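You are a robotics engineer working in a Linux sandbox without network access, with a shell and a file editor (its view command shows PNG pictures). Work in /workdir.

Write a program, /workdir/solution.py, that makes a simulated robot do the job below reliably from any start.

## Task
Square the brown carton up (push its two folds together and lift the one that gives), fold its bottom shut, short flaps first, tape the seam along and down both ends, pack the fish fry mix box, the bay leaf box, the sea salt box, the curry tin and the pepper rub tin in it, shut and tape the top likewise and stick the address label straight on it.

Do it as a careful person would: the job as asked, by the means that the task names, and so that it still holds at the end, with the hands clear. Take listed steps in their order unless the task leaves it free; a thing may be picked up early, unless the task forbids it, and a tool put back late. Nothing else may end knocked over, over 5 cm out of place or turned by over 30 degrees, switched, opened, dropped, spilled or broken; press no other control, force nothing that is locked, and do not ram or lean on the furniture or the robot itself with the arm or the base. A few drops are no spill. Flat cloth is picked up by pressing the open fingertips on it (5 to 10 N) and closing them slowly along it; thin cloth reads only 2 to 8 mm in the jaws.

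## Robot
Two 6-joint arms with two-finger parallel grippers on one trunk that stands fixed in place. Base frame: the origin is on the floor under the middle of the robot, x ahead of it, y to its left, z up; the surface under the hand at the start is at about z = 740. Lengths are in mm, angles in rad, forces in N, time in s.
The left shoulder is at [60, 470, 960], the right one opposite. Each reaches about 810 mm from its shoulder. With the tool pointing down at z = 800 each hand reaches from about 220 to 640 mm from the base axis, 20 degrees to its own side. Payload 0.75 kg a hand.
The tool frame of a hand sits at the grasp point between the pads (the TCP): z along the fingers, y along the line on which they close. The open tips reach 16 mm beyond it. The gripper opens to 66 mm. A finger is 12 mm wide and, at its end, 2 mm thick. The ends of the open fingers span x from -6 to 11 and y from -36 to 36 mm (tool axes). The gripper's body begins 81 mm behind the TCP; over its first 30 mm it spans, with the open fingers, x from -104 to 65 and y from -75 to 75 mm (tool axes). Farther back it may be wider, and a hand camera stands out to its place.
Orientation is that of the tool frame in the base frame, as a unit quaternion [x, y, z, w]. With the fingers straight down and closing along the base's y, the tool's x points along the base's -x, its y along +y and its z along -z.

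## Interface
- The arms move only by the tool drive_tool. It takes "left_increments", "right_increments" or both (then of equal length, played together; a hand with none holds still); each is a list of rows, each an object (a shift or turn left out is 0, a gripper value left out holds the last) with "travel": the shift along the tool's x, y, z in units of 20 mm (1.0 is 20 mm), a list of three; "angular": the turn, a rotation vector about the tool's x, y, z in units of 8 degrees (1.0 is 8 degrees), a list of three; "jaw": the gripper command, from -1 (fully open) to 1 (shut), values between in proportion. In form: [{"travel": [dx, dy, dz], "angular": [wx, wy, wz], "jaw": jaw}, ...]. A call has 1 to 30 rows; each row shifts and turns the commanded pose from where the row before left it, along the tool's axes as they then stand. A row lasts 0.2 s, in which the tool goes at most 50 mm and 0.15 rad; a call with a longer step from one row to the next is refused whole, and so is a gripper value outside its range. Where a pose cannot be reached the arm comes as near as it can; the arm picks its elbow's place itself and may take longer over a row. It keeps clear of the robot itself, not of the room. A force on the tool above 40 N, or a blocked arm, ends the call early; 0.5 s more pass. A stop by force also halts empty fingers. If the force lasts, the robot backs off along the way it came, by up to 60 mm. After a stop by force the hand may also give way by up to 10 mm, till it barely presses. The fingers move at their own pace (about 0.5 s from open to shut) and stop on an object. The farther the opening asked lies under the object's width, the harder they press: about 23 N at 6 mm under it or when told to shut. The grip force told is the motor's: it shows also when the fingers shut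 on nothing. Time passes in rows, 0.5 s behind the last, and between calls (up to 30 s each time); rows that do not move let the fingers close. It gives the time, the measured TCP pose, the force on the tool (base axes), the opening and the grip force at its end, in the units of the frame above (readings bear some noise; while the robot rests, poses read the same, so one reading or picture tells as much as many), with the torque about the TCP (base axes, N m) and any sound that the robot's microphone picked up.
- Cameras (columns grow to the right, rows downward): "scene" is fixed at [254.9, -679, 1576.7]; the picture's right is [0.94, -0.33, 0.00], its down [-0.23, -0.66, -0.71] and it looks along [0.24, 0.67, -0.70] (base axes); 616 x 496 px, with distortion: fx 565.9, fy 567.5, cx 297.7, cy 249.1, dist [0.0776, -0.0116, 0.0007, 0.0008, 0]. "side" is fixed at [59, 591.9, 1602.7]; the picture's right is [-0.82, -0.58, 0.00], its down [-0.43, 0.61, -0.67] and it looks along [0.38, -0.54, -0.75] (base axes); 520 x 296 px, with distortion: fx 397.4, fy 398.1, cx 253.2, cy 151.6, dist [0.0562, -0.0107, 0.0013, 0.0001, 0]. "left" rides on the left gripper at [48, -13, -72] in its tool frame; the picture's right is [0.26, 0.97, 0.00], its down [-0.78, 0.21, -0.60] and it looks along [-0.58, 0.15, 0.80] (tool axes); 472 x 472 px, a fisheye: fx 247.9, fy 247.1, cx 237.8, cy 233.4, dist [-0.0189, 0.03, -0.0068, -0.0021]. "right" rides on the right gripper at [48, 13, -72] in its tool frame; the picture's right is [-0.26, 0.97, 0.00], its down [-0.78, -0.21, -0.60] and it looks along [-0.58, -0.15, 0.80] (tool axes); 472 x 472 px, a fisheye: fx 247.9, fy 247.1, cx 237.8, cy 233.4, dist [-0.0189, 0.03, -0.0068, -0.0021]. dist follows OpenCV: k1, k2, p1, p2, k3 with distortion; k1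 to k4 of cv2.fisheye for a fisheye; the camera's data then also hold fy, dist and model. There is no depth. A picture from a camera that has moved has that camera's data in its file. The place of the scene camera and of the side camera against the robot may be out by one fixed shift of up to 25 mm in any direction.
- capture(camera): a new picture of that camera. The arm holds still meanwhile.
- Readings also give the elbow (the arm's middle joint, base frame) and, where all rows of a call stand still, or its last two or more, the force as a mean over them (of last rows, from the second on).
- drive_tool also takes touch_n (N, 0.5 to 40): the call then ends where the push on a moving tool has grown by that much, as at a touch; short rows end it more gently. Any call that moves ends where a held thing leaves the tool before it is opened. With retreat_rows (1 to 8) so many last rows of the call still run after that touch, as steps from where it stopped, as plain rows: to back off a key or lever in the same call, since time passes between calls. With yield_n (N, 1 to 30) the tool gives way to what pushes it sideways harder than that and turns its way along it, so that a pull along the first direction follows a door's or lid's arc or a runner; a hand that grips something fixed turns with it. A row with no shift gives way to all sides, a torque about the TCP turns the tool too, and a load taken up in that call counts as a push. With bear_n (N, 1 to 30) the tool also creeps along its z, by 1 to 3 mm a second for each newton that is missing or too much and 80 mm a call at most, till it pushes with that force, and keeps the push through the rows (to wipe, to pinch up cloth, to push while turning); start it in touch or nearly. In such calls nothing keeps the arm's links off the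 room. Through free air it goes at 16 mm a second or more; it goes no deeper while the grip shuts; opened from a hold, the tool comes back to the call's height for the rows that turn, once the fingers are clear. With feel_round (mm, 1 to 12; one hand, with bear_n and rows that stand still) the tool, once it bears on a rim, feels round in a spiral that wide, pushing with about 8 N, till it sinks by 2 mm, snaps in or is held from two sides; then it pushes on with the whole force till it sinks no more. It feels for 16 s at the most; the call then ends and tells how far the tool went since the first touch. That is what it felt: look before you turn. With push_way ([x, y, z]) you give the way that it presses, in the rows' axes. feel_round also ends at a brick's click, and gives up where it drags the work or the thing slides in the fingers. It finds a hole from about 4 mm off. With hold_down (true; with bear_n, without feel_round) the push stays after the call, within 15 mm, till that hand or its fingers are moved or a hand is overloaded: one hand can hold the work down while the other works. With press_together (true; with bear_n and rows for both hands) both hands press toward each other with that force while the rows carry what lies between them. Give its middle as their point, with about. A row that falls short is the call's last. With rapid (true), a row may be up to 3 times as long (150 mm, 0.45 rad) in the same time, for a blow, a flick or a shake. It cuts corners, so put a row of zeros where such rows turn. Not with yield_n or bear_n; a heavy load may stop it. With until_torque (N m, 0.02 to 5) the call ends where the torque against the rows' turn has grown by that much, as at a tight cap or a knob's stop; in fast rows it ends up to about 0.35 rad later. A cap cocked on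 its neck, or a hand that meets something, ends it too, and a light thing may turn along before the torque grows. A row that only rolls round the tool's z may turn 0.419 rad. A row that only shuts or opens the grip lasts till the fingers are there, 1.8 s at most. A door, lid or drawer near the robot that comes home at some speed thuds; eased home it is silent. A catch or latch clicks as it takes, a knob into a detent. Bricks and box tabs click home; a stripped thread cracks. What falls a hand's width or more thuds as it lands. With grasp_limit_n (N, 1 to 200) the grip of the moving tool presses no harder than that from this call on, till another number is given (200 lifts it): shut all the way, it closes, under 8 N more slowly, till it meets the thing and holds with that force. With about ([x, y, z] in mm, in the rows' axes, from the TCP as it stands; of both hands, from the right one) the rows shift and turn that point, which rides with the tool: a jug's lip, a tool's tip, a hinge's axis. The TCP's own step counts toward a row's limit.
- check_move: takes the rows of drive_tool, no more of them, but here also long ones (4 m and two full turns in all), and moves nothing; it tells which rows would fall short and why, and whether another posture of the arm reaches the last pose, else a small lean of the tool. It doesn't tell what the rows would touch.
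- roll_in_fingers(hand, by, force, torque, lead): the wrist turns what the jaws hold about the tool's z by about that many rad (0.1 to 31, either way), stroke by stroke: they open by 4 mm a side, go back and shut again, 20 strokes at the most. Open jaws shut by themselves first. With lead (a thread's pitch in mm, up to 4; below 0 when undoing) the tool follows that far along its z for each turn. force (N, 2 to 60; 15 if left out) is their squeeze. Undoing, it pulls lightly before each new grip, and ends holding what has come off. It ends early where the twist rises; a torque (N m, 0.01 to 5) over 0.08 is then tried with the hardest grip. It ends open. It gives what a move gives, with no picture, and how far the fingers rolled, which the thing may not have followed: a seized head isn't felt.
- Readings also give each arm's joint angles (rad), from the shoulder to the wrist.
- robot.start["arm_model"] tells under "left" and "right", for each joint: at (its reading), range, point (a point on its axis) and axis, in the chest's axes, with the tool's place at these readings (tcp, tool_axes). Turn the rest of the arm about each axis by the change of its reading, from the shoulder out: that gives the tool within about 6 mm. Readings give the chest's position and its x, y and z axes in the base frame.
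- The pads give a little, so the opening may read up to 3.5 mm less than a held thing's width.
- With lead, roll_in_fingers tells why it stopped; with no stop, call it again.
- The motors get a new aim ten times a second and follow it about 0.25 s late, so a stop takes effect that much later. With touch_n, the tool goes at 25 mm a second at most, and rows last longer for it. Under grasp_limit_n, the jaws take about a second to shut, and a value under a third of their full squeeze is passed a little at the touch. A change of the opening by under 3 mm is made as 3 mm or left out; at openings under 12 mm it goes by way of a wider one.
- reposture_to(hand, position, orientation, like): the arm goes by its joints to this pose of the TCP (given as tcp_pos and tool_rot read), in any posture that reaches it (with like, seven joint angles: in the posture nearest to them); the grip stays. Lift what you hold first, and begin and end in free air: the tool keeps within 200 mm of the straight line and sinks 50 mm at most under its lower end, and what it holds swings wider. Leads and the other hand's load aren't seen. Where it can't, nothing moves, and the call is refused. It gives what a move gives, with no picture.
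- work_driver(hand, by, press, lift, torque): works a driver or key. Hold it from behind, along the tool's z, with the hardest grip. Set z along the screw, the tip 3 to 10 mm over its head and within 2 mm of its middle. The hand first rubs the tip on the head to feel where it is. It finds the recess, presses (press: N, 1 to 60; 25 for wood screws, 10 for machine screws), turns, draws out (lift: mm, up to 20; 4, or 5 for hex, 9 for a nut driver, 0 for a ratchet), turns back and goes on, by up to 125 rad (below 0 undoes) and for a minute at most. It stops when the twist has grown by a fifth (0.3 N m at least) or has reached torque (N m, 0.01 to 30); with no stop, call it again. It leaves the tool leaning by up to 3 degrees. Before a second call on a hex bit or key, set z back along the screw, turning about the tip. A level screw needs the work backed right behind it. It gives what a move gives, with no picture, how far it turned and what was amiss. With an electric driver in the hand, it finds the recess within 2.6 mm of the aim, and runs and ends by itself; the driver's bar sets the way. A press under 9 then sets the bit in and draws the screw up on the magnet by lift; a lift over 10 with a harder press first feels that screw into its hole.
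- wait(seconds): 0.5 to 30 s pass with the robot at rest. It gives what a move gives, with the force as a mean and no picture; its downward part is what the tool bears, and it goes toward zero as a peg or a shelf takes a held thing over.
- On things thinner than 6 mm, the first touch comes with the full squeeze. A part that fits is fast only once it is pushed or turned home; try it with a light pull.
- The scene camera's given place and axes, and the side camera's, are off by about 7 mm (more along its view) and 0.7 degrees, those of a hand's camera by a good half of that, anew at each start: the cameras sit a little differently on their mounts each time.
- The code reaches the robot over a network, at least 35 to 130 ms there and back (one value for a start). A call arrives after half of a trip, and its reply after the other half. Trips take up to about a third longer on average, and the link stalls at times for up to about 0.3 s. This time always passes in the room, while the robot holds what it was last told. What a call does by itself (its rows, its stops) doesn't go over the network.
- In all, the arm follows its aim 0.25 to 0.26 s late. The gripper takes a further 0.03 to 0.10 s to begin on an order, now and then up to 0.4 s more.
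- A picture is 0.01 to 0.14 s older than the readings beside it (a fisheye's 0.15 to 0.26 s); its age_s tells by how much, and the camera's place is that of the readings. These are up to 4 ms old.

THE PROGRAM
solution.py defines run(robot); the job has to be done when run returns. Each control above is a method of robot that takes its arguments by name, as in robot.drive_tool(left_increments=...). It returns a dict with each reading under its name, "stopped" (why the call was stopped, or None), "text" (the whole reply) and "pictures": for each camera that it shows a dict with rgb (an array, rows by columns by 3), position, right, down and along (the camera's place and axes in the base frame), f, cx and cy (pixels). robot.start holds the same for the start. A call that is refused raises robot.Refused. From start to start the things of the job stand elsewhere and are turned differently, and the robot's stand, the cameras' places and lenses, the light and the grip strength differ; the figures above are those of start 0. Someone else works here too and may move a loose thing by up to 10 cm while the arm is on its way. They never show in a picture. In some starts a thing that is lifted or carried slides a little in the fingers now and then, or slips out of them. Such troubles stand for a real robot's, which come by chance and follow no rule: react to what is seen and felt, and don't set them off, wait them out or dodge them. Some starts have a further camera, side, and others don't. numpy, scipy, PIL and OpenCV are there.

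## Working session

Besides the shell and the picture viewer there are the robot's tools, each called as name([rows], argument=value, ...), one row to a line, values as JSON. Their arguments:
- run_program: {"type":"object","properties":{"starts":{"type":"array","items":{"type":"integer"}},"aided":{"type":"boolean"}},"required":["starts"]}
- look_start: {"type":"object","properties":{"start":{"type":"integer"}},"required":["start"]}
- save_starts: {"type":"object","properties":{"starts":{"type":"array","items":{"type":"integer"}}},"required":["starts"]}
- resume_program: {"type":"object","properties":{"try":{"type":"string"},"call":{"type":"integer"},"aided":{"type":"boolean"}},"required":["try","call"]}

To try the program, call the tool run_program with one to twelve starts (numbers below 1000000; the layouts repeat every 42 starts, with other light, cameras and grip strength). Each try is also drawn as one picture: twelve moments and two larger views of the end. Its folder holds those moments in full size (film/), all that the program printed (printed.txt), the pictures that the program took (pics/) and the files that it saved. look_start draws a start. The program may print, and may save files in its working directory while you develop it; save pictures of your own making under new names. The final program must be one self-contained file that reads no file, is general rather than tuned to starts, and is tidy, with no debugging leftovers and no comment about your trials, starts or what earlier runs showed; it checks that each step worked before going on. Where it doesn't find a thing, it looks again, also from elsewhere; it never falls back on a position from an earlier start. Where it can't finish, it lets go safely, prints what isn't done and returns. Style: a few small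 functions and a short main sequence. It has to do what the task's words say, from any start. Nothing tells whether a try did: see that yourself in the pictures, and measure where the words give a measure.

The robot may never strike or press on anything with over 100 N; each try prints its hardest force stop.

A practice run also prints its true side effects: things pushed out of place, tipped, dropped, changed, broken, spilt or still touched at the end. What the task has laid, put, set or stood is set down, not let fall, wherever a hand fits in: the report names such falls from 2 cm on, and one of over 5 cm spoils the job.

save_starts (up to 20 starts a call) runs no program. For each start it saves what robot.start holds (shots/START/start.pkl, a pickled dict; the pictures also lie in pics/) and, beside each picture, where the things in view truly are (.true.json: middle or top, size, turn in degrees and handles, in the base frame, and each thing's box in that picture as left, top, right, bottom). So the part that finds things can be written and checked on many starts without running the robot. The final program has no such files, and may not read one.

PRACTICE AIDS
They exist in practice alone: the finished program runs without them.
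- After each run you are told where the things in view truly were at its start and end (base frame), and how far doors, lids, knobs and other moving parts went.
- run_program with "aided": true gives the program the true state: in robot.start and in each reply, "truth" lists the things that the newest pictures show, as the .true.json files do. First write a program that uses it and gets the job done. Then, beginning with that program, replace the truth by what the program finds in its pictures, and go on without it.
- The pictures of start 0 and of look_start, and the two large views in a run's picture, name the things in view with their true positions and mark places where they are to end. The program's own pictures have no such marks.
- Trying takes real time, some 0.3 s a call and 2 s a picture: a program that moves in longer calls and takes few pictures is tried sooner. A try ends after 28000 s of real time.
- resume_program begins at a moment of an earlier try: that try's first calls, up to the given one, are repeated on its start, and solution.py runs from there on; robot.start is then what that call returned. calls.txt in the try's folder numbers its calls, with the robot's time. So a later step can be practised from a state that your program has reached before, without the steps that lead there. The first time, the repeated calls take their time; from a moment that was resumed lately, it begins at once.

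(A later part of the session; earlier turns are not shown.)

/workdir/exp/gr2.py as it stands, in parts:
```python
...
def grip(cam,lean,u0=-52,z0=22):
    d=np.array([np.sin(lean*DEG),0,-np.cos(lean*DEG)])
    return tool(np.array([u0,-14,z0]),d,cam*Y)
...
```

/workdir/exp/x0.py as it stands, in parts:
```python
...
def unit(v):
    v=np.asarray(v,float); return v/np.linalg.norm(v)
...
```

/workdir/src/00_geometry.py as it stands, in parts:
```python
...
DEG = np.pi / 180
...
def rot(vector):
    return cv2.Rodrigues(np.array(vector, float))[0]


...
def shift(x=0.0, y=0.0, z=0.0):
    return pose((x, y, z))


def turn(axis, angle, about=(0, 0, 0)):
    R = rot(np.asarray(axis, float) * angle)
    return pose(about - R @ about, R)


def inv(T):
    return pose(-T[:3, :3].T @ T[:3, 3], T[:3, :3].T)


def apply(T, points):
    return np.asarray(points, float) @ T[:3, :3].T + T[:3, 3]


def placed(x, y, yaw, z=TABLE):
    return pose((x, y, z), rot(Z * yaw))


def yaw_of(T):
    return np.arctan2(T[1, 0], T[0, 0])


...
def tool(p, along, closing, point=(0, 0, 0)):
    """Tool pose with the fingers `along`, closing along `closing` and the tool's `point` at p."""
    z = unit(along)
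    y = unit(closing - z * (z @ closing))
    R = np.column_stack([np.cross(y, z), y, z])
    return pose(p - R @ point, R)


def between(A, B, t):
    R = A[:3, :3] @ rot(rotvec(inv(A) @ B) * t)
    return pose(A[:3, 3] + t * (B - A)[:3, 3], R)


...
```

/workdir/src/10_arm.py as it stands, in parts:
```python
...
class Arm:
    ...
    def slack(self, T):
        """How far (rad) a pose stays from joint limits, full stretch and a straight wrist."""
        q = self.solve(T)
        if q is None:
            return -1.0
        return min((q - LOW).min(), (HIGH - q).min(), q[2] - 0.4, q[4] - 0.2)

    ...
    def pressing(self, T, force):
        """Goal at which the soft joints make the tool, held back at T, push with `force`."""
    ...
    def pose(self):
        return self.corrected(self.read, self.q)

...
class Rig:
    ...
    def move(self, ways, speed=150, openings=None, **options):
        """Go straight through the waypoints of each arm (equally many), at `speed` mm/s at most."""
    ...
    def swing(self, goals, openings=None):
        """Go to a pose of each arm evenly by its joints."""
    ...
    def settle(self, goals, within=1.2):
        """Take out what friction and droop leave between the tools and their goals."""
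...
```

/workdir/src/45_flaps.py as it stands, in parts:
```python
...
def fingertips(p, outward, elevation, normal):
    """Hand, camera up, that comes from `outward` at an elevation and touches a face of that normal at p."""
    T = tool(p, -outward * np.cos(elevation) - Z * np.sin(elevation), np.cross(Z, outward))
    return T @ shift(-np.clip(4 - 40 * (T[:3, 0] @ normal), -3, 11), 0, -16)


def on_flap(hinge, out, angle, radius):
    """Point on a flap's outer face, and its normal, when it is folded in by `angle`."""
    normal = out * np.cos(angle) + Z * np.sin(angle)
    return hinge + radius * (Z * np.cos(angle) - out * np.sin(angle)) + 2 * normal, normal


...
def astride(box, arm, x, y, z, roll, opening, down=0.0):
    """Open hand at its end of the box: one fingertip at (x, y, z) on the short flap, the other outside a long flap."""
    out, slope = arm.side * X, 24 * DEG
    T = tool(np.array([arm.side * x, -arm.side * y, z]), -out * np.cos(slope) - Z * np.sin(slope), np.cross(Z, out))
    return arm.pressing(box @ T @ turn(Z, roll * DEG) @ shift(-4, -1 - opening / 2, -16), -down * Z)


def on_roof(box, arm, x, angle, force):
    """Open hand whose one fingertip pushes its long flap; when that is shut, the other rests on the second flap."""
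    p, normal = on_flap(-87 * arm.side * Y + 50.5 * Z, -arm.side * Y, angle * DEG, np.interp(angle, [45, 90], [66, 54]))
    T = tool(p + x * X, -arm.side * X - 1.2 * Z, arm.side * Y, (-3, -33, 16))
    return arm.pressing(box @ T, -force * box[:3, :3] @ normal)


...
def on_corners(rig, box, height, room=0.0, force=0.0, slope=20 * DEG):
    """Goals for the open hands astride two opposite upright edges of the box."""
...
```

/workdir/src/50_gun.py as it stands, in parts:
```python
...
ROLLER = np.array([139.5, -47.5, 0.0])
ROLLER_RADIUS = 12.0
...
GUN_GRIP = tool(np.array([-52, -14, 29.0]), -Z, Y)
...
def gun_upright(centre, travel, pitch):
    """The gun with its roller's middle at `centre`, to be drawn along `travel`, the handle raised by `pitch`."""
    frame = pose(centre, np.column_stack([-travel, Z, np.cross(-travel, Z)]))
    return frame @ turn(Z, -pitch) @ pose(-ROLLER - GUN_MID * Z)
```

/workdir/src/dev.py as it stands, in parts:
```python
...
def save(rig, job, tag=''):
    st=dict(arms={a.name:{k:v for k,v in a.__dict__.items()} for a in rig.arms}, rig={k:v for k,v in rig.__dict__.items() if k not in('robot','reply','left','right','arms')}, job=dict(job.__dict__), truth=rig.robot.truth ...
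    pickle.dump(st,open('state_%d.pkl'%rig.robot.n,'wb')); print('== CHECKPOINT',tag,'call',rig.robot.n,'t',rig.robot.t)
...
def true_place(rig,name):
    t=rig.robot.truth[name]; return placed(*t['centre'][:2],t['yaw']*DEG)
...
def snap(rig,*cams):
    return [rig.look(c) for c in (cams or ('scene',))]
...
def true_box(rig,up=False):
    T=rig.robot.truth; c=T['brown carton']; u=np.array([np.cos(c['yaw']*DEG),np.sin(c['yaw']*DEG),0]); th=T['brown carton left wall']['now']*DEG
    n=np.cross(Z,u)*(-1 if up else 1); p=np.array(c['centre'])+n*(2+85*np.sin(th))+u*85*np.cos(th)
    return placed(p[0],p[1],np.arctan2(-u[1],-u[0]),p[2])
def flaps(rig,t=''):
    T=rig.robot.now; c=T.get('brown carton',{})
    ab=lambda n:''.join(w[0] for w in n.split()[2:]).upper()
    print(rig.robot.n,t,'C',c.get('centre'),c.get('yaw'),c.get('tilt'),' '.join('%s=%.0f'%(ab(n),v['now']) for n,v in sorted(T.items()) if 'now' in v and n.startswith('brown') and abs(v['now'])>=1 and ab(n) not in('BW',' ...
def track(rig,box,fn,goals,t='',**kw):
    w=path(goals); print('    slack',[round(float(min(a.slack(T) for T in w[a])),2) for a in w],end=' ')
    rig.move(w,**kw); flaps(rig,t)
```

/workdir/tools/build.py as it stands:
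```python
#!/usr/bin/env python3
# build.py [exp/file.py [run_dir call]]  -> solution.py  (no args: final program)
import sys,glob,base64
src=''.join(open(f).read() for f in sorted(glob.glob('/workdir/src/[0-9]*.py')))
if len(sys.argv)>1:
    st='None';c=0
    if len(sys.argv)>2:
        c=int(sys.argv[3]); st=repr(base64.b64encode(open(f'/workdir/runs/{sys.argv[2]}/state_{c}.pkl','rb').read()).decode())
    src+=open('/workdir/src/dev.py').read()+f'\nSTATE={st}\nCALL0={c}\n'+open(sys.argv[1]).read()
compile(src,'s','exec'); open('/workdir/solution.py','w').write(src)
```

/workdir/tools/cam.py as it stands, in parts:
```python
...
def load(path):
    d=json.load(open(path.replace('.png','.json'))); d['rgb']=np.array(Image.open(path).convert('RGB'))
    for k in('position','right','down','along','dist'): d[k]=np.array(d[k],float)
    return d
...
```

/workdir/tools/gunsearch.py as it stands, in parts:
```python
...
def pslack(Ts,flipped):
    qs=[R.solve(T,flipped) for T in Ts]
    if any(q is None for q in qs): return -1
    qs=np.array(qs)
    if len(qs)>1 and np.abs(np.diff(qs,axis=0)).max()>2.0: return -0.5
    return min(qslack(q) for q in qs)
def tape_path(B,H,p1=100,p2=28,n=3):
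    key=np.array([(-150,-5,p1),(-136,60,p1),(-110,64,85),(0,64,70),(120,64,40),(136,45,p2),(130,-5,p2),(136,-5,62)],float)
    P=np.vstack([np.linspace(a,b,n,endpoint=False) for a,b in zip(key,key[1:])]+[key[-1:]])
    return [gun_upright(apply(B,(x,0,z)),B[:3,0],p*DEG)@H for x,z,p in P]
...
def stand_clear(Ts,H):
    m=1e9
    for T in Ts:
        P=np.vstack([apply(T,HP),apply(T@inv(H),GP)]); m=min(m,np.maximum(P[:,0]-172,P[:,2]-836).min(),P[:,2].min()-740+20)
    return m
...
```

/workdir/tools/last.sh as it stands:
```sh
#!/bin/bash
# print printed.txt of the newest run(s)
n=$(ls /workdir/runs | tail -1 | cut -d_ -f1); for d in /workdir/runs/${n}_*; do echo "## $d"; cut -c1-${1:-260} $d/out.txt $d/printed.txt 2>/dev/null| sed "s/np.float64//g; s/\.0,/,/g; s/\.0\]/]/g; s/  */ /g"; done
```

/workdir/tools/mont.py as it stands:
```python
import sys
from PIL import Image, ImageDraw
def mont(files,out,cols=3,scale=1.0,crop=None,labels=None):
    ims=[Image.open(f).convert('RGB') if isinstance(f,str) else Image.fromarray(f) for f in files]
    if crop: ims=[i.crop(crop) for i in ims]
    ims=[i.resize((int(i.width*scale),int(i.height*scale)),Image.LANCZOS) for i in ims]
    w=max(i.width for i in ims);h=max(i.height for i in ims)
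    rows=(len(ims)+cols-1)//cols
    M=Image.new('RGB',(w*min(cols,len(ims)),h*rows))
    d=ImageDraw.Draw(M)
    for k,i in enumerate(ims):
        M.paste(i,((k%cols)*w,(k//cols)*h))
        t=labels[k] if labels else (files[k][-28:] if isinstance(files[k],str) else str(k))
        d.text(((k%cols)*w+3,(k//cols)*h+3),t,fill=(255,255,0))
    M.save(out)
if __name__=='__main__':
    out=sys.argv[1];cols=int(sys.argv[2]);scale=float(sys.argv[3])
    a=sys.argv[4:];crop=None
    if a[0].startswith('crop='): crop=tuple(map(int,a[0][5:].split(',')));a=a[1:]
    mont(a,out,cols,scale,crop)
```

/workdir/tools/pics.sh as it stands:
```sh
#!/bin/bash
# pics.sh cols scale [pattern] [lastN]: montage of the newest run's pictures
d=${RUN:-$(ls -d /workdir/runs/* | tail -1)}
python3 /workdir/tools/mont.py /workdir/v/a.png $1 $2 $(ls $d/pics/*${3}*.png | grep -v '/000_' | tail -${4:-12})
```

```bash
cd /workdir; cat > /tmp/a.py <<'EOF'
exec(open('/workdir/tools/gunsearch.py').read().split("if __name__")[0])
for lean in (42,):
  H=grip(-1,lean)
  for z in (875.5,792.5):
    print('z',z)
    for az in (90,105,120,135,150,165):
      row=[]
      for x in (380,440,500):
        for y in (-180,-120,-60):
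          Ts=tape_path(placed(x,y,az*DEG,z),H,100,20)
          row.append('%5.2f/%3d'%(pslack(Ts,False),stand_clear(Ts,H)))
      print(az,' '.join(row))
EOF
python3 /tmp/a.py; cat exp/fl11.py exp/fl10.py exp/sq21.py exp/fl2.py; cat runs/051_start27/out.txt | cut -c1-200
```

```text
z 875.5
90 -1.00/113 -1.00/113 -1.00/113 -1.00/139 -1.00/139 -1.00/139 -1.00/161 -1.00/161 -1.00/161
105 -1.00/ 74 -1.00/ 74 -1.00/ 74 -1.00/ 92 -1.00/ 92 -1.00/ 92 -1.00/120 -1.00/120 -1.00/120
120  0.05/ 74 -1.00/ 74 -1.00/ 74  0.02/ 74 -1.00/ 74 -1.00/ 74 -1.00/ 78 -1.00/ 78 -1.00/ 78
135  0.52/ 73  0.34/ 73 -1.00/ 73  0.50/ 74  0.36/ 74 -1.00/ 74  0.40/ 74  0.33/ 74 -1.00/ 74
150  0.46/ 73  0.48/ 73  0.50/ 73  0.33/ 73  0.21/ 73 -1.00/ 73 -1.00/ 74 -1.00/ 74 -1.00/ 74
165  0.30/ 73  0.09/ 73 -1.00/ 73 -1.00/ 73 -1.00/ 73 -1.00/ 73 -1.00/ 74 -1.00/ 74 -1.00/ 74
z 792.5
90 -1.00/ 61 -1.00/ 61 -1.00/ 61 -1.00/ 96 -1.00/ 96 -1.00/ 96 -1.00/106 -1.00/106 -1.00/106
105 -1.00/ 27 -1.00/ 27 -1.00/ 27 -1.00/ 50 -1.00/ 50 -1.00/ 50 -1.00/ 62 -1.00/ 62 -1.00/ 62
120  0.04/ -8 -1.00/ -8 -1.00/ -8  0.03/ 11 -1.00/ 11 -1.00/ 11 -0.03/ 41 -1.00/ 41 -1.00/ 41
135  0.24/ -8  0.20/ -8 -1.00/ -8  0.23/ -8  0.22/ -8 -1.00/ -8  0.26/ 10  0.21/ 10 -1.00/ 10
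150  0.18/ -8  0.22/ -8  0.26/ -8  0.17/ -8  0.20/ -8  0.27/ -8 -0.03/ -8 -1.00/ -8 -1.00/ -8
165  0.09/ -8  0.13/ -8  0.19/ -8 -0.13/ -8 -1.00/ -8 -1.00/ -8 -1.00/ -8 -1.00/ -8 -1.00/ -8
def experiment(rig,job):
    L,R=rig.arms; B=job.box
    def go(g,t,**k):
        track(rig,0,0,g,t,**k); print('      ',L.force,R.force)
    bb=lambda *ps:[{a:astride(B,a,*p) for a in rig.arms} for p in ps]
    go(bb((150,42,110,10,66)),'before',openings={L:66,R:66})
    go(bb((120,42,102,10,66),(100,40,96,10,66,2),(86,40,80,10,66,5),(80,38,62,15,66,7),(80,38,50,20,66,9)),'short',speed=70)
    for a in (R,L):
        one=lambda *ps:[{a:astride(B,a,*p)} for p in ps]
        go(one((82,35,50,45,66,10)),'roll',speed=90)
        go(one((82,35,50,50,50,10),(84,35,50,75,50,11),(86,35,49,100,50,12)),'roll',speed=90,openings={a:50})
        go(one((88,38,54,100,50,5),(115,40,56,100,50,4),(142,42,56,100,50,4)),'out',speed=70)
        go(one((142,42,30,100,50,6),(140,42,6,100,50,10)),'down',speed=70)
    job.box=true_box(rig); save(rig,job,'down'); snap(rig,'side')
    go(bb((145,42,40,100,50,0),(190,42,100,90,50)),'off')
    job.box=B=true_box(rig); print(B[:3,3],yaw_of(B)/DEG)
    rig.swing(on_corners(rig,B,120,60),openings={L:66,R:66}); flaps(rig,'over')
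    go([on_corners(rig,B,10,60),on_corners(rig,B,10,5)],'at corners',speed=100)
    go([on_corners(rig,B,10,0,7)],'squeeze',speed=40)
    E=placed(410,-60,160*DEG,B[2,3])
    go([on_corners(rig,shift(z=15)@B,10,0,7)],'lift',speed=40)
    go([on_corners(rig,shift(z=15)@between(B,E,t),10,0,7) for t in np.linspace(.125,1,8)],'yaw',speed=80)
    go([on_corners(rig,E,10,0,7)],'down',speed=40)
    go([on_corners(rig,E,10,10,0),on_corners(rig,E,10,25,0)],'free',speed=60)
    job.box=B=true_box(rig); print(B[:3,3],yaw_of(B)/DEG); snap(rig,'side')
def experiment(rig,job):
    L,R=rig.arms; B=job.box
    def go(g,t,**k):
        track(rig,0,0,g,t,**k); print('      ',L.force,R.force)
    bb=lambda *ps:[{a:astride(B,a,*p) for a in rig.arms} for p in ps]
    go(bb((150,42,110,10,66)),'before',openings={L:66,R:66})
    go(bb((120,42,102,10,66),(100,40,96,10,66,2),(86,40,80,10,66,5),(80,38,62,15,66,7),(80,38,50,20,66,9)),'short',speed=70)
    go(bb((82,35,50,45,66,10)),'roll',speed=90)
    go(bb((82,35,50,50,50,10),(84,35,50,75,50,11),(86,35,49,100,50,12)),'roll',speed=90,openings={L:50,R:50}); save(rig,job,'rolled')
    go(bb((88,38,54,100,50,5),(115,40,56,100,50,4),(142,42,56,100,50,4)),'out',speed=70)
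    go(bb((142,42,30,100,50,6),(140,42,6,100,50,10)),'down',speed=70); job.box=true_box(rig); save(rig,job,'down'); snap(rig,'side')
    go(bb((145,42,40,100,50,0),(190,42,100,90,50)),'off')
    job.box=B=true_box(rig); print(B[:3,3],yaw_of(B)/DEG)
    rig.swing(on_corners(rig,B,120,60),openings={L:66,R:66}); flaps(rig,'over')
    go([on_corners(rig,B,10,60),on_corners(rig,B,10,5)],'at corners',speed=100)
    go([on_corners(rig,B,10,0,7)],'squeeze',speed=40)
    E=placed(410,-60,160*DEG,B[2,3])
    go([on_corners(rig,shift(z=15)@B,10,0,7)],'lift',speed=40)
    go([on_corners(rig,shift(z=15)@between(B,E,t),10,0,7) for t in np.linspace(.125,1,8)],'yaw',speed=80)
    go([on_corners(rig,E,10,0,7)],'down',speed=40)
    go([on_corners(rig,E,10,10,0),on_corners(rig,E,10,25,0)],'free',speed=60)
    job.box=B=true_box(rig); print(B[:3,3],yaw_of(B)/DEG); snap(rig,'side')
def experiment(rig,job):
    L,R=rig.arms; F0=job.flat; F=F0@shift(y=-2)
    def tip(a): return apply(inv(F)@a.pose,fold_tip(a))
    def show(t=''):
        T=rig.robot.now; c=T.get('brown carton',{}); d=fold_span(rig)-2
        print(rig.robot.n,t,tip(L),tip(R),'D %.1f th %.1f'%(d,np.arccos(np.clip((d*d-240**2-170**2)/2/240/170,-1,1))/DEG),T.get('brown carton left wall',{}).get('now'),c.get('centre'),c.get('yaw'),c.get('tilt'))
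    ends={L:(-120,3.5),R:(290,9.5)}; lean=18*DEG
    at=lambda arm,out,z:at_fold(F,arm,ends[arm][0]-arm.side*out,z,lean)
    rig.swing({a:at(a,9,100) for a in rig.arms},openings={L:66,R:66})
    rig.move({a:at(a,9,20) for a in rig.arms})
    floor={}
    for a in rig.arms:
        rig.move({a:at(a,9,-15)},speed=20,touch_n=8); floor[a]=tip(a)[2]-0.7
    show('touch')
    g={a:at(a,4,floor[a]+ends[a][1]) for a in rig.arms}; rig.move(g,speed=40); rig.settle(g,0.7); show('at')
    g={a:at(a,-1,floor[a]+ends[a][1]) for a in rig.arms}
    rig.move({a:a.pressing(T,F[:3,0]*a.side*SQUEEZE) for a,T in g.items()},speed=40); show('squeezed')
    def go(states,speed=100,f=None,t=''):
        ways={L:[],R:[]}
        for z,psi,th,leans,roll,e in states:
            D=F@shift(85,0,z)@turn(X,-roll*DEG)@turn(Y,-psi*DEG)
            for a,T in between_folds(rig,D,th*DEG,leans,e,f).items(): ways[a].append(T)
        rig.move(ways,speed=speed); show(t+str(states[-1][:3]))
        T=rig.robot.now; print('     mid',[apply(inv(F),T['brown carton '+n]['centre']).round() for n in('left wall','right wall') if 'brown carton '+n in T])
    go([(19,4,7,(17,22),0,0)],40); go([(42,5.6,18,(26,28),0,0)],50); save(rig,job,'crack')
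    go([(85,0,28,(50,50),0,0),(135,0,38,(90,90),0,0)]+[(135+45*np.sin(r*DEG),0,38+r/3.5,(90,90),r,0) for r in (15,30,45,60,75,90)]+[(165,0,70,(90,90),90,12),(146,0,76,(90,90),90,24)],130)
    save(rig,job,'up')
    for top,low in ((90,40),(114,55),(135,70)):
        go([(146,0,top,(90,90),90,24),(141,0,top,(90,90),90,24)],60)
        if top==90: rig.note(rig.robot.wait(seconds=30)); show('held')
        for th in np.linspace(top,low,5)[1:]: go([(141,0,th,(90,90),90,24)],60,0,'  rel')
    rig.note(rig.robot.wait(seconds=10)); show(); snap(rig,'scene')
def experiment(rig,job):
    L,R=rig.arms; F=job.flat; m0=apply(F,(85,-2,0))
    def st(t,z,th,f=None):
        c=m0+t*(np.array([400,-110,740])-m0); psi=40*t
        return between_folds(rig,placed(c[0],c[1],(psi-90)*DEG)@shift(z=z)@turn(X,-90*DEG),th*DEG,(90-18*t,90+24*t),24,f)
    go=lambda g,t,**k:track(rig,0,0,g,t,**k)
    go([st(t,148,76+24*t) for t in np.linspace(.125,1,8)],'yawed',speed=80)
    go([st(1,139,100)],'down',speed=40); go([st(1,139,th,0) for th in(80,45)],'free',speed=50)
    B=true_box(rig); print(B[:3,3],yaw_of(B)/DEG); 
    rig.move({a:shift(z=40)@a.goal@shift(z=-40) for a in rig.arms},openings={L:30,R:30}); save(rig,job,'yawed')
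    short=lambda f:{a:on_short_flap(B,a,f*DEG) for a in rig.arms}
    go([short(-30)],'at')
    for fs in((0,15,30),(45,60),(75,90),(75,60,45),(60,75,90,105,120),(105,90,75,60),(75,90,105,120,135),(120,105,90,75,60)):
        go([short(f) for f in fs],'short %d'%fs[-1],speed=70)
        if fs[-1]==90: snap(rig,'side')
    rig.move({a:shift(z=110)@a.goal for a in rig.arms}); snap(rig,'side'); job.box=B=true_box(rig); save(rig,job,'short')
    slack [0.41, 0.66] 60 before C [315.0, -126.0, 876.0] -74.0 90 BBF=-1 FBF=-2 LBF=46 LW=85 RBF=40
       [ 0.8 -1.6  3.3] [ 7.3  0.4 -1.6]
    slack [0.31, 0.74] 61 short C [322.0, -133.0, 876.0] -75.0 90 BBF=-1 FBF=-1 LBF=88 LW=88 RBF=90
       [-2.7  7.2 19.7] [ 1.2 -5.3 16.5]
    slack [0.89] 62 roll C [321.0, -134.0, 876.0] -75.0 90 BBF=-1 FBF=15 LBF=88 LW=88 RBF=87
       [-3.   8.  20.9] [ 0.9 -2.8 18. ]
    slack [0.37] 63 roll C [322.0, -135.0, 876.0] -74.0 90 BBF=-1 FBF=58 LBF=89 LW=88 RBF=91
       [-4.   7.5 20. ] [-3.   0.  19.2]
    slack [0.37] 64 out C [324.0, -138.0, 876.0] -74.0 90 BBF=-1 FBF=48 LBF=89 LW=88 RBF=86
       [-1.3  3.9 18.7] [-0.2  2.5  1.9]
    slack [0.47] 65 down C [323.0, -138.0, 876.0] -74.0 90 BBF=-1 FBF=90 LBF=90 LW=88 RBF=90
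       [-2.6  5.1 19.1] [-0.2  0.5 16.4]
    slack [0.29] 66 roll C [323.0, -138.0, 876.0] -74.0 90 BBF=8 FBF=90 LBF=90 LW=88 RBF=90
       [-1.8  3.3 20.6] [ 0.5  1.1 14.8]
    slack [0.24] 67 roll C [323.0, -139.0, 876.0] -73.0 90 BBF=58 FBF=90 LBF=90 LW=88 RBF=90
       [ 3.  -3.4 20.6] [-1.7  0.  14.4]
    slack [0.26] 68 out C [322.0, -139.0, 876.0] -73.0 90 BBF=28 FBF=90 LBF=90 LW=90 RBF=90
       [ 4.6 -3.6 -1.6] [ 0.  -0.8 14.6]
    slack [0.36] 69 down C [323.0, -139.0, 876.0] -73.0 90 FBF=90 LBF=90 LW=90 RBF=90
       [ 1.6 -0.8  4.3] [-0.6  0.5 15.1]
== CHECKPOINT down call 69 t 111.6
    slack [0.37, 0.45] 71 off C [329.0, -143.0, 876.0] -73.0 90 BBF=28 FBF=50 LBF=88 LW=90 RBF=87
       [ 4.9 -4.8 -2.9] [-0.7  0.6 -4.7]
[ 412.3 -118.   876. ] 107.00000000000001
72 over C [329.0, -143.0, 876.0] -73.0 90 BBF=28 FBF=50 LBF=88 LW=90 RBF=87
    slack [0.22, 0.43] 73 at corners C [329.0, -143.0, 876.0] -73.0 90 BBF=28 FBF=50 LBF=88 LW=90 RBF=87
       [-8.3  5.5  2.4] [-3.9 -1.6  2. ]
    slack [0.22, 0.56] 74 squeeze C [331.0, -145.0, 876.0] -72.0 90 FBF=48 LBF=88 LW=89 RBF=86
       [-3.7 13.3  2.1] [ -8.6 -12.    6.3]
    slack [0.24, 0.56] 75 lift C [331.0, -146.0, 884.0] -72.0 92 FBF=48 LBF=88 LW=89 RBF=86
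       [-1.  10.1 -3.5] [-2.9 -9.4 -6.7]
    slack [0.25, 0.39] 76 yaw C [385.0, -147.0, 887.0] -18.0 90 BBF=25 FBF=48 LBF=88 LW=89 RBF=87
       [ 0.4  2.3 -6.6] [ -6.1 -10.4   1.9]
    slack [0.23, 0.37] 77 down C [386.0, -147.0, 878.0] -17.0 89 BBF=25 FBF=48 LBF=88 LW=89 RBF=87
       [-3.3  7.4  4.3] [ 0.3 -9.5  2.7]
    slack [0.23, 0.35] 78 free C [380.0, -144.0, 876.0] -18.0 90 FBF=48 LBF=88 LW=89 RBF=87
       [ 4.1 -5.1 -4.1] [-11.7  -1.2   2.4]
[408.7 -61.9 876. ] 162.0
== CHECKPOINT end call 79 t 128.3
```

```bash
cd /workdir && cat > /tmp/a.py <<'EOF'
import pickle,numpy as np,json,glob
L=pickle.load(open('layouts2.pkl','rb'))
print(type(L),len(L))
k=list(L)[0] if isinstance(L,dict) else 0
print(L[k].keys() if hasattr(L[k],'keys') else L[k])
for n in range(42):
    d=L[n]
    f=lambda nm:('%4d %4d %4d'%(*d[nm]['centre'][:2],d[nm]['yaw'])) if nm in d else '      -       '
    print(n,'|',f('brown carton'),'|',f('red tape gun'),'|',f('address label'),'|',f('seasoning board'),'|',{k:np.round(v) for k,v in d.items() if not isinstance(v,dict)})
EOF
python3 /tmp/a.py | cut -c1-220
```

```text
<class 'dict'> 42
dict_keys(['brown carton', 'fish fry mix box', 'brown carton inside', 'bay leaf box', 'sea salt box', 'curry tin', 'pepper rub tin', 'address label', 'brown carton front bottom flap', 'brown carton left bottom flap', 'br
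0 |  369  -12  -65 |       -        |  654 -401  -87 |       -        | {}
1 |  468   17  -91 |       -        |  678 -419  -72 |  502  348 -139 | {}
2 |  353  -15  -93 |       -        |  698 -396  -73 |  473  382  100 | {}
3 |  299  -49  -77 |       -        |  640 -507  -81 |  342  270    3 | {}
4 |  445   55  -90 |       -        |  689 -330  -90 |  417  429 -180 | {}
5 |  484  -39  -86 |       -        |  728 -403  -65 |       -        | {}
6 |  421  -62  -72 |       -        |  733 -449  -98 |  468  298  134 | {}
7 |  432   47 -105 |       -        |  753 -397  -80 |  593  359  100 | {}
8 |  474  -59  -99 |       -        |  736 -445  -82 |  459  321  124 | {}
9 |  426   13  -98 |       -        |  702 -318  -95 |       -        | {}
10 |  495   55  -90 |       -        |  739 -330  -90 |  508  381  -78 | {}
11 |  387   24  -77 |       -        |  725 -333  -82 |       -        | {}
12 |  295   97  -66 |       -        |  603 -293  -76 |       -        | {}
13 |  395  -95  -90 |       -        |  639 -480  -90 |  492  288  158 | {}
14 |  419  -30  -87 |       -        |  639 -380  -90 |  413  355   72 | {}
15 |  341  -77  -90 |       -        |  587 -461  -91 |  407  302  -35 | {}
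16 |  451  -35  -87 |       -        |  653 -401  -97 |       -        | {}
17 |  409   53  -71 |       -        |  665 -375 -117 |  393  371  -16 | {}
18 |       -        |       -        |  689 -430  -90 |       -        | {}
19 |  343  149  -67 |       -        |  651 -309  -94 |  527  419  -91 | {}
20 |  357    1  -79 |       -        |  647 -387  -98 |  454  341 -147 | {}
21 |  371 -119 -105 |       -        |  575 -504  -94 |       -        | {}
22 |  358   44  -96 |       -        |  655 -381  -93 |  390  376 -177 | {}
23 |  395  -45  -90 |       -        |  639 -430  -90 |  494  296 -167 | {}
24 |  445  -95  -90 |       -        |  689 -480  -90 |  510  239  -99 | {}
25 |  440  -21  -78 |       -        |  731 -414  -56 |  480  318  167 | {}
26 |  478    2 -118 |       -        |  690 -450  -96 |       -        | {}
27 |  395  -45  -90 |       -        |  639 -430  -90 |  445  339  132 | {}
28 |  480   38  -98 |       -        |  697 -360  -81 |  619  370   76 | {}
29 |  409  -17  -92 |       -        |  653 -472  -76 |  475  271  110 | {}
30 |  395    5  -90 |       -        |  639 -380  -90 |       -        | {}
31 |  373   -2  -64 |       -        |  651 -395  -87 |  441  333  136 | {}
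32 |  395  -45  -90 |       -        |  639 -430  -90 |  464  270  177 | {}
33 |  407   74  -95 |       -        |  629 -320  -93 |       -        | {}
34 |  395   34  -70 |       -        |  685 -386  -90 |       -        | {}
35 |  462  -91  -98 |       -        |  756 -441  -92 |  540  262   76 | {}
36 |  445  -45  -90 |       -        |  689 -430  -90 |       -        | {}
37 |  395   55  -90 |       -        |  639 -330  -90 |       -        | {}
38 |  345    5  -90 |       -        |  589 -380  -90 |  383  343  -23 | {}
39 |  481   64  -99 |  459 -300  -10 |  702 -354 -115 |  448  332   98 | {}
40 |  460   -2  -91 |       -        |  740 -424  -63 |  499  314  -32 | {}
41 |  448  -32 -104 |       -        |  676 -433  -94 |  490  332  -70 | {}
```

```bash
cd /workdir && cat > /tmp/a.py <<'EOF'
exec(open('/workdir/tools/gunsearch.py').read().split("if __name__")[0])
def roof(box,x,angle,slope,cam):
    p,n=on_flap(-87*Y+50.5*Z,-Y,angle*DEG,np.interp(angle,[45,90],[66,54]))
    return box@tool(p+x*X,-X*np.cos(slope*DEG)-Z*np.sin(slope*DEG),cam*Y,(3,-33*cam,16))
for z in (875.5,792.5):
  for az in(135,145):
    for (x,y) in((380,-120),(440,-120),(380,-160),(440,-160),(490,-120)):
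        B=placed(x,y,az*DEG,z)
        print(z,az,x,y,'L',[round(float(min(AL.slack(roof(B,80,a,s,c)) for a in(10,45,90))),2) for s in(35,50,60,70) for c in(1,)],
          'tape',round(pslack(tape_path(B,grip(-1,42),105,30),False),2),round(stand_clear(tape_path(B,grip(-1,42),105,30),grip(-1,42))))
EOF
python3 /tmp/a.py; cat exp/tp5.py | tail -12;  cat exp/tp7.py | tail -12
```

```text
875.5 135 380 -120 L [0.17, 0.39, 0.29, 0.22] tape 0.5 87
875.5 135 440 -120 L [0.1, 0.24, 0.15, 0.11] tape 0.51 95
875.5 135 380 -160 L [0.23, 0.45, 0.31, 0.14] tape 0.52 87
875.5 135 440 -160 L [0.16, 0.27, 0.18, -1.0] tape 0.51 95
875.5 135 490 -120 L [0.05, 0.11, 0.05, -1.0] tape 0.32 115
875.5 145 380 -120 L [0.4, 0.55, 0.57, 0.45] tape 0.5 87
875.5 145 440 -120 L [0.32, 0.54, 0.42, 0.16] tape 0.32 87
875.5 145 380 -160 L [0.46, 0.57, 0.43, -1.0] tape 0.49 87
875.5 145 440 -160 L [0.39, 0.49, 0.15, -1.0] tape 0.38 87
875.5 145 490 -120 L [0.27, 0.44, 0.31, -1.0] tape -1 112
792.5 135 380 -120 L [0.1, 0.21, 0.36, 0.25] tape 0.25 26
792.5 135 440 -120 L [-0.0, 0.21, 0.2, 0.13] tape 0.28 32
792.5 135 380 -160 L [0.13, 0.31, 0.38, 0.27] tape 0.24 26
792.5 135 440 -160 L [0.06, 0.31, 0.23, 0.14] tape 0.24 32
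792.5 135 490 -120 L [-0.06, 0.16, 0.08, 0.04] tape 0.31 32
792.5 145 380 -120 L [0.32, 0.39, 0.54, 0.47] tape 0.23 14
792.5 145 440 -120 L [0.23, 0.37, 0.46, 0.36] tape 0.24 32
792.5 145 380 -160 L [0.36, 0.46, 0.4, 0.29] tape 0.21 14
792.5 145 440 -160 L [0.28, 0.39, 0.31, -1.0] tape 0.2 32
792.5 145 490 -120 L [0.16, 0.37, 0.37, 0.17] tape 0.15 32
    rig.swing({L:shift(0,120,100)@T},openings={L:0}); snap(rig,'side')
    go([(40,52,70)],'top')
    rig.move({L:[shift(z=20)@T,L.pressing(T,-8*Z)]}); flaps(rig); print(L.force); snap(rig,'side',L)
    go([(100,54,55)],'top')
    go([(122,56,45)],'top'); snap(rig,'scene',L); save(rig,job,'edge')
    go([(134,52,40)],'corner',30)
    go([(138,40,38)],'corner',30)
    go([(132,20,36)],'wall',30)
    go([(128,0,35)],'wall',30); snap(rig,'scene','side'); save(rig,job,'wall')
    for p in (42,48,54,60,66): go([(128,0,p)],'tilt',60)
    snap(rig,'scene','side')
    go([(160,0,60)],'away',60); snap(rig,'scene','side')
    def go(ps,t,speed=50,**k):
        rig.move({R:[at(*p) for p in ps]},speed=speed,**k); G=inv(B)@R.pose@inv(H)
        print(rig.robot.n,t,ps[-1],'roller',apply(G,ROLLER+29*Z),'pitch %.0f'%(np.arctan2(-G[2,0],-G[0,0])/DEG),'M',(B[:3,:3].T@rig.reply['right_torque']*100).round(),'F',(R.force@B[:3,:3]).round(),rig.robot.now['brown carton']['centre'],R.opening)
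    go([(134,54,38)],'corner',30)
    go([(135,45,30)],'corner',30)
    for x in (126,120,114,108): go([(x,42,28)],'press',30)
    for z in (30,20,10): go([(108,z,28)],'wall',30)
    snap(rig,'scene'); save(rig,job,'wall')
    for p in (34,40,46,52,58,64): go([(112,16,p)],'tilt',60)
    snap(rig,'scene')
    go([(150,10,60)],'away',60); snap(rig,'scene')
    go([(180,40,55)],'away',60); snap(rig,'scene')
```

```bash
cd /workdir && cat > exp/w1.py <<'EOF'
def grip(cam,lean,u0=-52,z0=22):
    d=np.array([np.sin(lean*DEG),0,-np.cos(lean*DEG)])
    return tool(np.array([u0,-14,z0]),d,cam*Y)
def rolled(G,roll,pitch,yaw):
    rim=apply(G,ROLLER-ROLLER_RADIUS*Y)
    return pose(rim,rot(Z*yaw))@turn(X,roll*DEG)@shift(y=12)@turn(Z,-pitch*DEG)@pose(-ROLLER)
def side_flap(box,arm,x,angle,force,el=50):
    out=-arm.side*Y
    p,n=on_flap(87*out+50.5*Z,out,angle*DEG,55)
    return arm.pressing(box@fingertips(p+x*X,unit(out-1.0*X),el*DEG,n),-force*box[:3,:3]@n)
def experiment(rig,job):
    L,R=rig.arms; B=job.box
    def go(g,t,**k): track(rig,0,0,g,t,**k)
    bb=lambda *ps:[{a:astride(B,a,*p) for a in rig.arms} for p in ps]
    go(bb((145,42,40,100,50,0),(190,42,100,90,50)),'off')
    job.box=B=true_box(rig); print(B[:3,3],yaw_of(B)/DEG)
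    rig.swing(on_corners(rig,B,120,60),openings={L:66,R:66}); flaps(rig,'over')
    go([on_corners(rig,B,10,60),on_corners(rig,B,10,5)],'at corners',speed=100)
    go([on_corners(rig,B,10,0,7)],'squeeze',speed=40)
    E=placed(410,-120,142*DEG,B[2,3])
    go([on_corners(rig,shift(z=15)@B,10,0,7)],'lift',speed=40)
    go([on_corners(rig,shift(z=15)@between(B,E,t),10,0,7) for t in np.linspace(.125,1,8)],'yaw',speed=80)
    go([on_corners(rig,E,10,0,7)],'down',speed=40)
    go([on_corners(rig,E,10,10,0),on_corners(rig,E,10,25,0)],'free',speed=60)
    job.box=B=true_box(rig); print(B[:3,3],yaw_of(B)/DEG)
    rig.move({a:shift(z=130)@a.goal for a in rig.arms}); save(rig,job,'yawed')
    G=true_place(rig,'red tape gun'); H=GUN_GRIP; print(G[:3,3],yaw_of(G)/DEG)
    rig.swing({R:shift(z=200)@G@H},openings={R:50})
    rig.move({R:shift(z=30)@G@H}); rig.move({R:G@H},speed=60); rig.settle({R:G@H}); rig.grip({R:0})
    G2=turn(Z,-35*DEG-yaw_of(G),apply(G,(0,0,0)))@G
    rig.move({R:shift(z=3)@G2@H},speed=60); rig.grip({R:50}); rig.move({R:shift(z=250)@R.goal})
    rig.swing({R:shift(z=50)@side_flap(B,R,0,35,0),L:shift(z=60)@on_roof(B,L,80,10,0)},openings={R:0})
    go([{R:side_flap(B,R,0,f,F)} for f,F in((35,0),(50,2),(70,5),(90,10))],'near',speed=80)
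    go([{L:on_roof(B,L,80,f,F)} for f,F in((10,0),(25,1),(45,6),(60,6),(75,7),(90,10))],'far',speed=80)
    rig.move({R:shift(z=100)@R.goal}); flaps(rig); job.box=B=true_box(rig); print(L.force)
    H=grip(-1,42); G=true_place(rig,'red tape gun'); job.G=G
    rig.swing({R:shift(z=200)@G@H},openings={R:50})
    rig.move({R:shift(z=30)@G@H})
    rig.move({R:G@H},speed=60); rig.settle({R:G@H})
    rig.grip({R:0}); job.H=H=inv(G)@R.pose; print('GRIP',H[:3,3],R.opening)
    y0=yaw_of(G); y1=-45*DEG
    w=[rolled(G,90*t,50*t,y0+(y1-y0)*t)@H for t in np.linspace(.1,1,10)]; print([round(float(R.slack(T)),2) for T in w])
    rig.move({R:w},speed=120)
    rig.move({R:shift(z=40)@R.goal})
    at=lambda x,z,p:gun_upright(apply(B,(x,0,z)),B[:3,0],p*DEG)@H
    w=[between(R.goal,at(-200,-10,95),t) for t in np.linspace(.1,1,10)]; print([round(float(R.slack(T)),2) for T in w])
    rig.move({R:w},speed=100); rig.settle({R:at(-160,-5,100)}); snap(rig,'side','scene')
EOF
python3 tools/build.py exp/w1.py 051_start27 69
```

```text
(no output)
```

resume_program(try="051_start27", call=69, aided=true)

```text
start 27: the program ran to its end; ended at 189 s after 39 calls; force stops 0; side effects: parcel back bottom is still touched; parcel front bottom is still touched; parcel gun is still touched; picture: runs/062_start27/film.png
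truly, at the start (base frame, mm): brown carton middle [395.0, -45.0, 742.0], turned -90.0 degrees; fish fry mix box middle [375.0, 275.0, 772.0], turned 135.0 degrees; brown carton inside top [350.0, -45.0, 828.0], turned -90.0 degrees; bay leaf box middle [482.0, 306.0, 767.0], turned 135.0 degrees; sea salt box middle [483.0, 446.0, 769.0], turned 135.0 degrees; curry tin middle [412.0, 383.0, 772.0], turned 132.0 degrees; pepper rub tin middle [554.0, 368.0, 772.0], turned 132.0 degrees; address label middle [639.0, -430.0, 815.0], turned -90.0 degrees; brown carton front bottom flap middle [301.0, -45.0, 742.0], turned to 0.0 degrees (shut 90.0, open 0.0); brown carton left bottom flap middle [305.0, -10.0, 749.0], turned to 0.0 degrees (shut 90.0, open 0.0); brown carton left wall middle [395.0, -10.0, 749.0], turned to 2.0 degrees (shut 90.0, open 0.0); brown carton back bottom flap middle [301.0, -215.0, 752.0], turned to 0.0 degrees (shut 90.0, open 0.0); brown carton back wall middle [395.0, -215.0, 752.0], turned to 178.0 degrees (shut 90.0, open 0.0); seasoning board middle [445.0, 339.0, 746.0], turned 132.0 degrees; brown carton left top flap middle [485.0, -10.0, 749.0], turned to 0.0 degrees (shut 90.0, open 0.0); brown carton front top flap middle [489.0, -45.0, 742.0], turned to 0.0 degrees (shut 90.0, open 0.0)
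truly, at the end (base frame, mm): brown carton middle [369.0, -209.0, 876.0], turned -37.0 degrees; fish fry mix box middle [375.0, 275.0, 772.0], turned 135.0 degrees; brown carton inside top [422.0, -140.0, 921.0], turned -37.0 degrees; bay leaf box middle [482.0, 306.0, 767.0], turned 135.0 degrees; sea salt box middle [483.0, 446.0, 769.0], turned 135.0 degrees; curry tin middle [412.0, 383.0, 772.0], turned 132.0 degrees; pepper rub tin middle [554.0, 368.0, 772.0], turned 132.0 degrees; address label middle [639.0, -430.0, 815.0], turned -90.0 degrees; brown carton left bottom flap middle [361.0, -95.0, 923.0], turned to 90.0 degrees (shut 90.0, open 0.0); brown carton left wall middle [327.0, -68.0, 876.0], turned to 88.2 degrees (shut 90.0, open 0.0); red tape gun middle [613.0, -278.0, 1001.0], turned 158.0 degrees; brown carton front bottom flap middle [395.0, -175.0, 927.0], turned to 90.3 degrees (shut 90.0, open 0.0); brown carton back bottom flap middle [453.0, -109.0, 927.0], turned to 90.3 degrees (shut 90.0, open 0.0); brown carton back wall middle [479.0, -74.0, 876.0], turned to 91.8 degrees (shut 90.0, open 0.0); brown carton left top flap middle [327.0, -68.0, 786.0], turned to 0.0 degrees (shut 90.0, open 0.0); brown carton right bottom flap middle [487.0, -188.0, 923.0], turned to 90.0 degrees (shut 90.0, open 0.0)
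truly, parts that move: brown carton front bottom flap turns from 90 (shut) to 0 (open) degrees: 0 at the start, -2.1 to 90.3 on the way, 90.3 at the end; brown carton left bottom flap turns from 90 (shut) to 0 (open) degrees: 0 at the start, 0 to 90 on the way, 90 at the end; brown carton left wall turns from 90 (shut) to 0 (open) degrees: 2 at the start, 2 to 100.7 on the way, 88.2 at the end; brown carton back bottom flap turns from 90 (shut) to 0 (open) degrees: 0 at the start, -1.5 to 90.3 on the way, 90.3 at the end; brown carton back wall turns from 90 (shut) to 0 (open) degrees: 178 at the start, 79.3 to 178 on the way, 91.8 at the end; brown carton left top flap turns from 90 (shut) to 0 (open) degrees: 0 at the start, 0 to 0 on the way, 0 at the end; brown carton front top flap turns from 90 (shut) to 0 (open) degrees: 0 at the start, -3.5 to 1.7 on the way, -0.5 at the end; brown carton back top flap turns from 90 (shut) to 0 (open) degrees: 0 at the start, -0.1 to 5 on the way, 2.1 at the end
```

```bash
cd /workdir && tools/last.sh 200; tools/pics.sh 2 1.2
```

```text
## /workdir/runs/062_start27
 slack [0.34, 0.44] 70 off C [333, -150, 876] -70.0 90 BBF=28 FBF=50 LBF=88 LW=90
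[ 414.9 -120.7 876. ] 110.0
71 over C [333, -150, 876] -70.0 90 BBF=28 BTF=1 FBF=50 LBF=88 LW=90
 slack [0.28, 0.5] 72 at corners C [333, -150, 876] -70.0 90 BBF=28 BTF=1 FBF=50 LBF=88 LW=90
 slack [0.27, 0.61] 73 squeeze C [335, -152, 876] -70.0 90 BBF=26 BTF=1 FBF=48 LBF=88 LW=89
 slack [0.3, 0.62] 74 lift C [335, -153, 885] -69.0 92 BBF=26 FBF=48 LBF=88 LW=89
 slack [0.38, 0.68] 75 yaw C [360, -192, 888] -37.0 91 BBF=25 FBF=48 LBF=88 LW=89
 slack [0.56, 0.65] 76 down C [360, -192, 877] -37.0 89 BBF=25 FBF=48 LBF=88 LW=89
 slack [0.57, 0.65] 77 free C [356, -191, 876] -37.0 90 BBF=25 FBF=48 LBF=88 LW=89
[ 409.9 -122.7 876. ] 143.0
== CHECKPOINT yawed call 78 t 128.0
[ 410. -450. 740.] 0.0
 slack [0.78] 90 near C [372, -206, 876] -37.0 90 BBF=25 BTF=5 FBF=90 FTF=-3 LBF=90 LW=88
 slack [0.55] 91 far C [372, -205, 876] -37.0 90 BBF=90 BTF=5 FBF=90 FTF=-4 LBF=90 LW=88
92 C [369, -209, 876] -37.0 90 BBF=90 BTF=2 FBF=90 LBF=90 LW=88
[-2.4 -0.7 19.4]
GRIP [-51.6 -14.5 20.9] 21.9
[0.46, 0.42, 0.37, 0.3, 0.22, 0.11, 0.02, 0.04, 0.23, 0.04]
 [100] right hand out of reach, approached as far as the arm can: row 16 (row 16: joint 4 at its end (1 is at the shoulder); short by 15.0 mm and 0.087 rad)
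 [101] right hand out of reach, approached as far as the arm can: row 2 (row 2: the arm can't take that pose from this posture; short by 3.0 mm and 0.0 rad)
[-0.09, 0.03, 0.15, 0.27, 0.37, 0.48, 0.58, 0.67, 0.76, 0.73]
== CHECKPOINT end call 108 t 188.4
```

View /workdir/v/a.png

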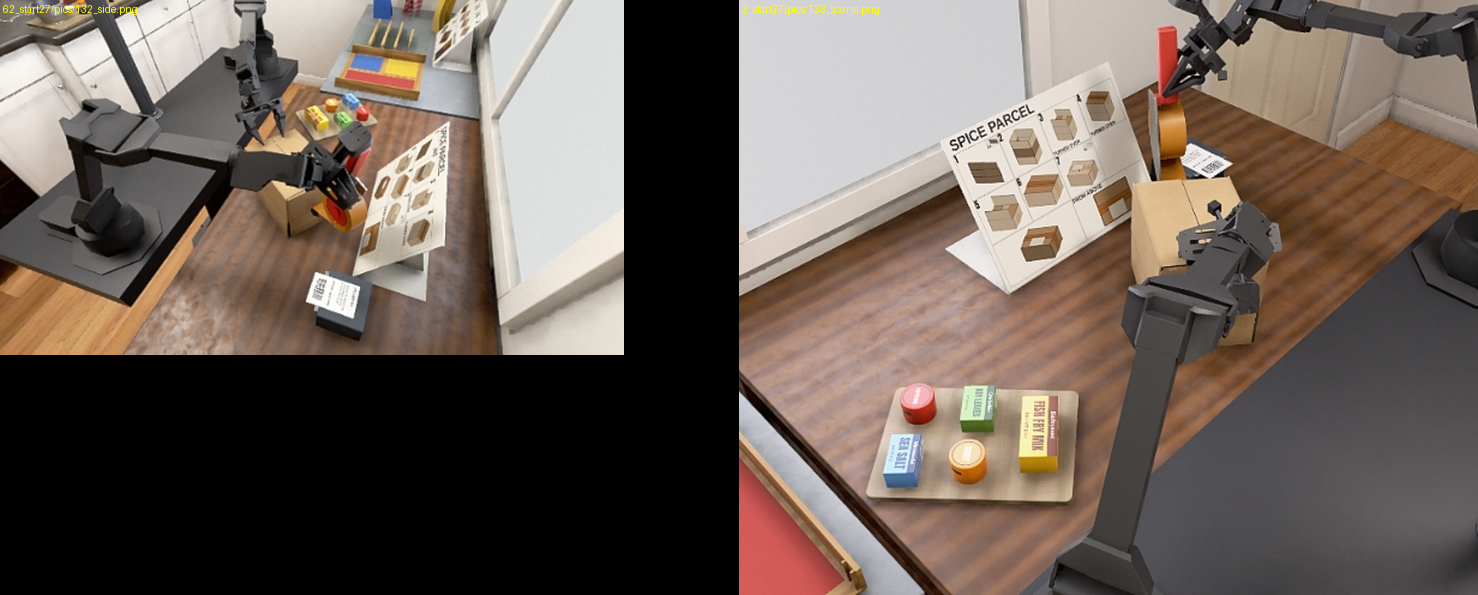

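```bash
cd /workdir && cat > exp/tph.py <<'EOF'
def experiment(rig,job):
    L,R=rig.arms; H=job.H; B=job.box
    def at(x,z,p): return gun_upright(apply(B,(x,0,z)),B[:3,0],p*DEG)@H
    def go(ps,t,speed=50,**k):
        rig.move({R:[at(*p) for p in ps]},speed=speed,**k); G=inv(B)@R.pose@inv(H); g=rig.robot.now.get('red tape gun',{})
        tw=None
        if g:
            u=unit(np.array(g['centre'])-np.array(g['handles'][0]))@(R.pose@inv(H))[:3,:3]; tw='%.0f %.0f'%(np.arctan2(u[1],u[0])/DEG-10,np.arcsin(u[2])/DEG)
        print(rig.robot.n,t,ps[-1],'roller',apply(G,ROLLER+29*Z).round(),'pitch %.0f'%(np.arctan2(-G[2,0],-G[0,0])/DEG),'tw',tw,'M',(B[:3,:3].T@rig.reply['right_torque']*100).round(),'F',(R.force@B[:3,:3]).round(),rig.robot.now.get('brown carton',{}).get('centre'),R.opening,round(R.slack(at(*ps[-1])),2))
        return rig.reply.get('heard')
EOF
cat exp/tph.py > exp/w2.py; cat >> exp/w2.py <<'EOF'
    go([(-155,0,100)],'pitch')
    for x in range(-140,-60,5):
        if go([(x,0,100)],'press',30): break
    snap(rig,'side'); save(rig,job,'stuck')
    for z in (10,20,30,40): go([(x-5+10,z,100)],'up',30)
    snap(rig,'side')
    go([(-160,45,100)],'off',30); go([(-190,75,90)],'off',30); snap(rig,'side','scene')
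EOF
python3 tools/build.py exp/w2.py 062_start27 108
```

```text
(no output)
```

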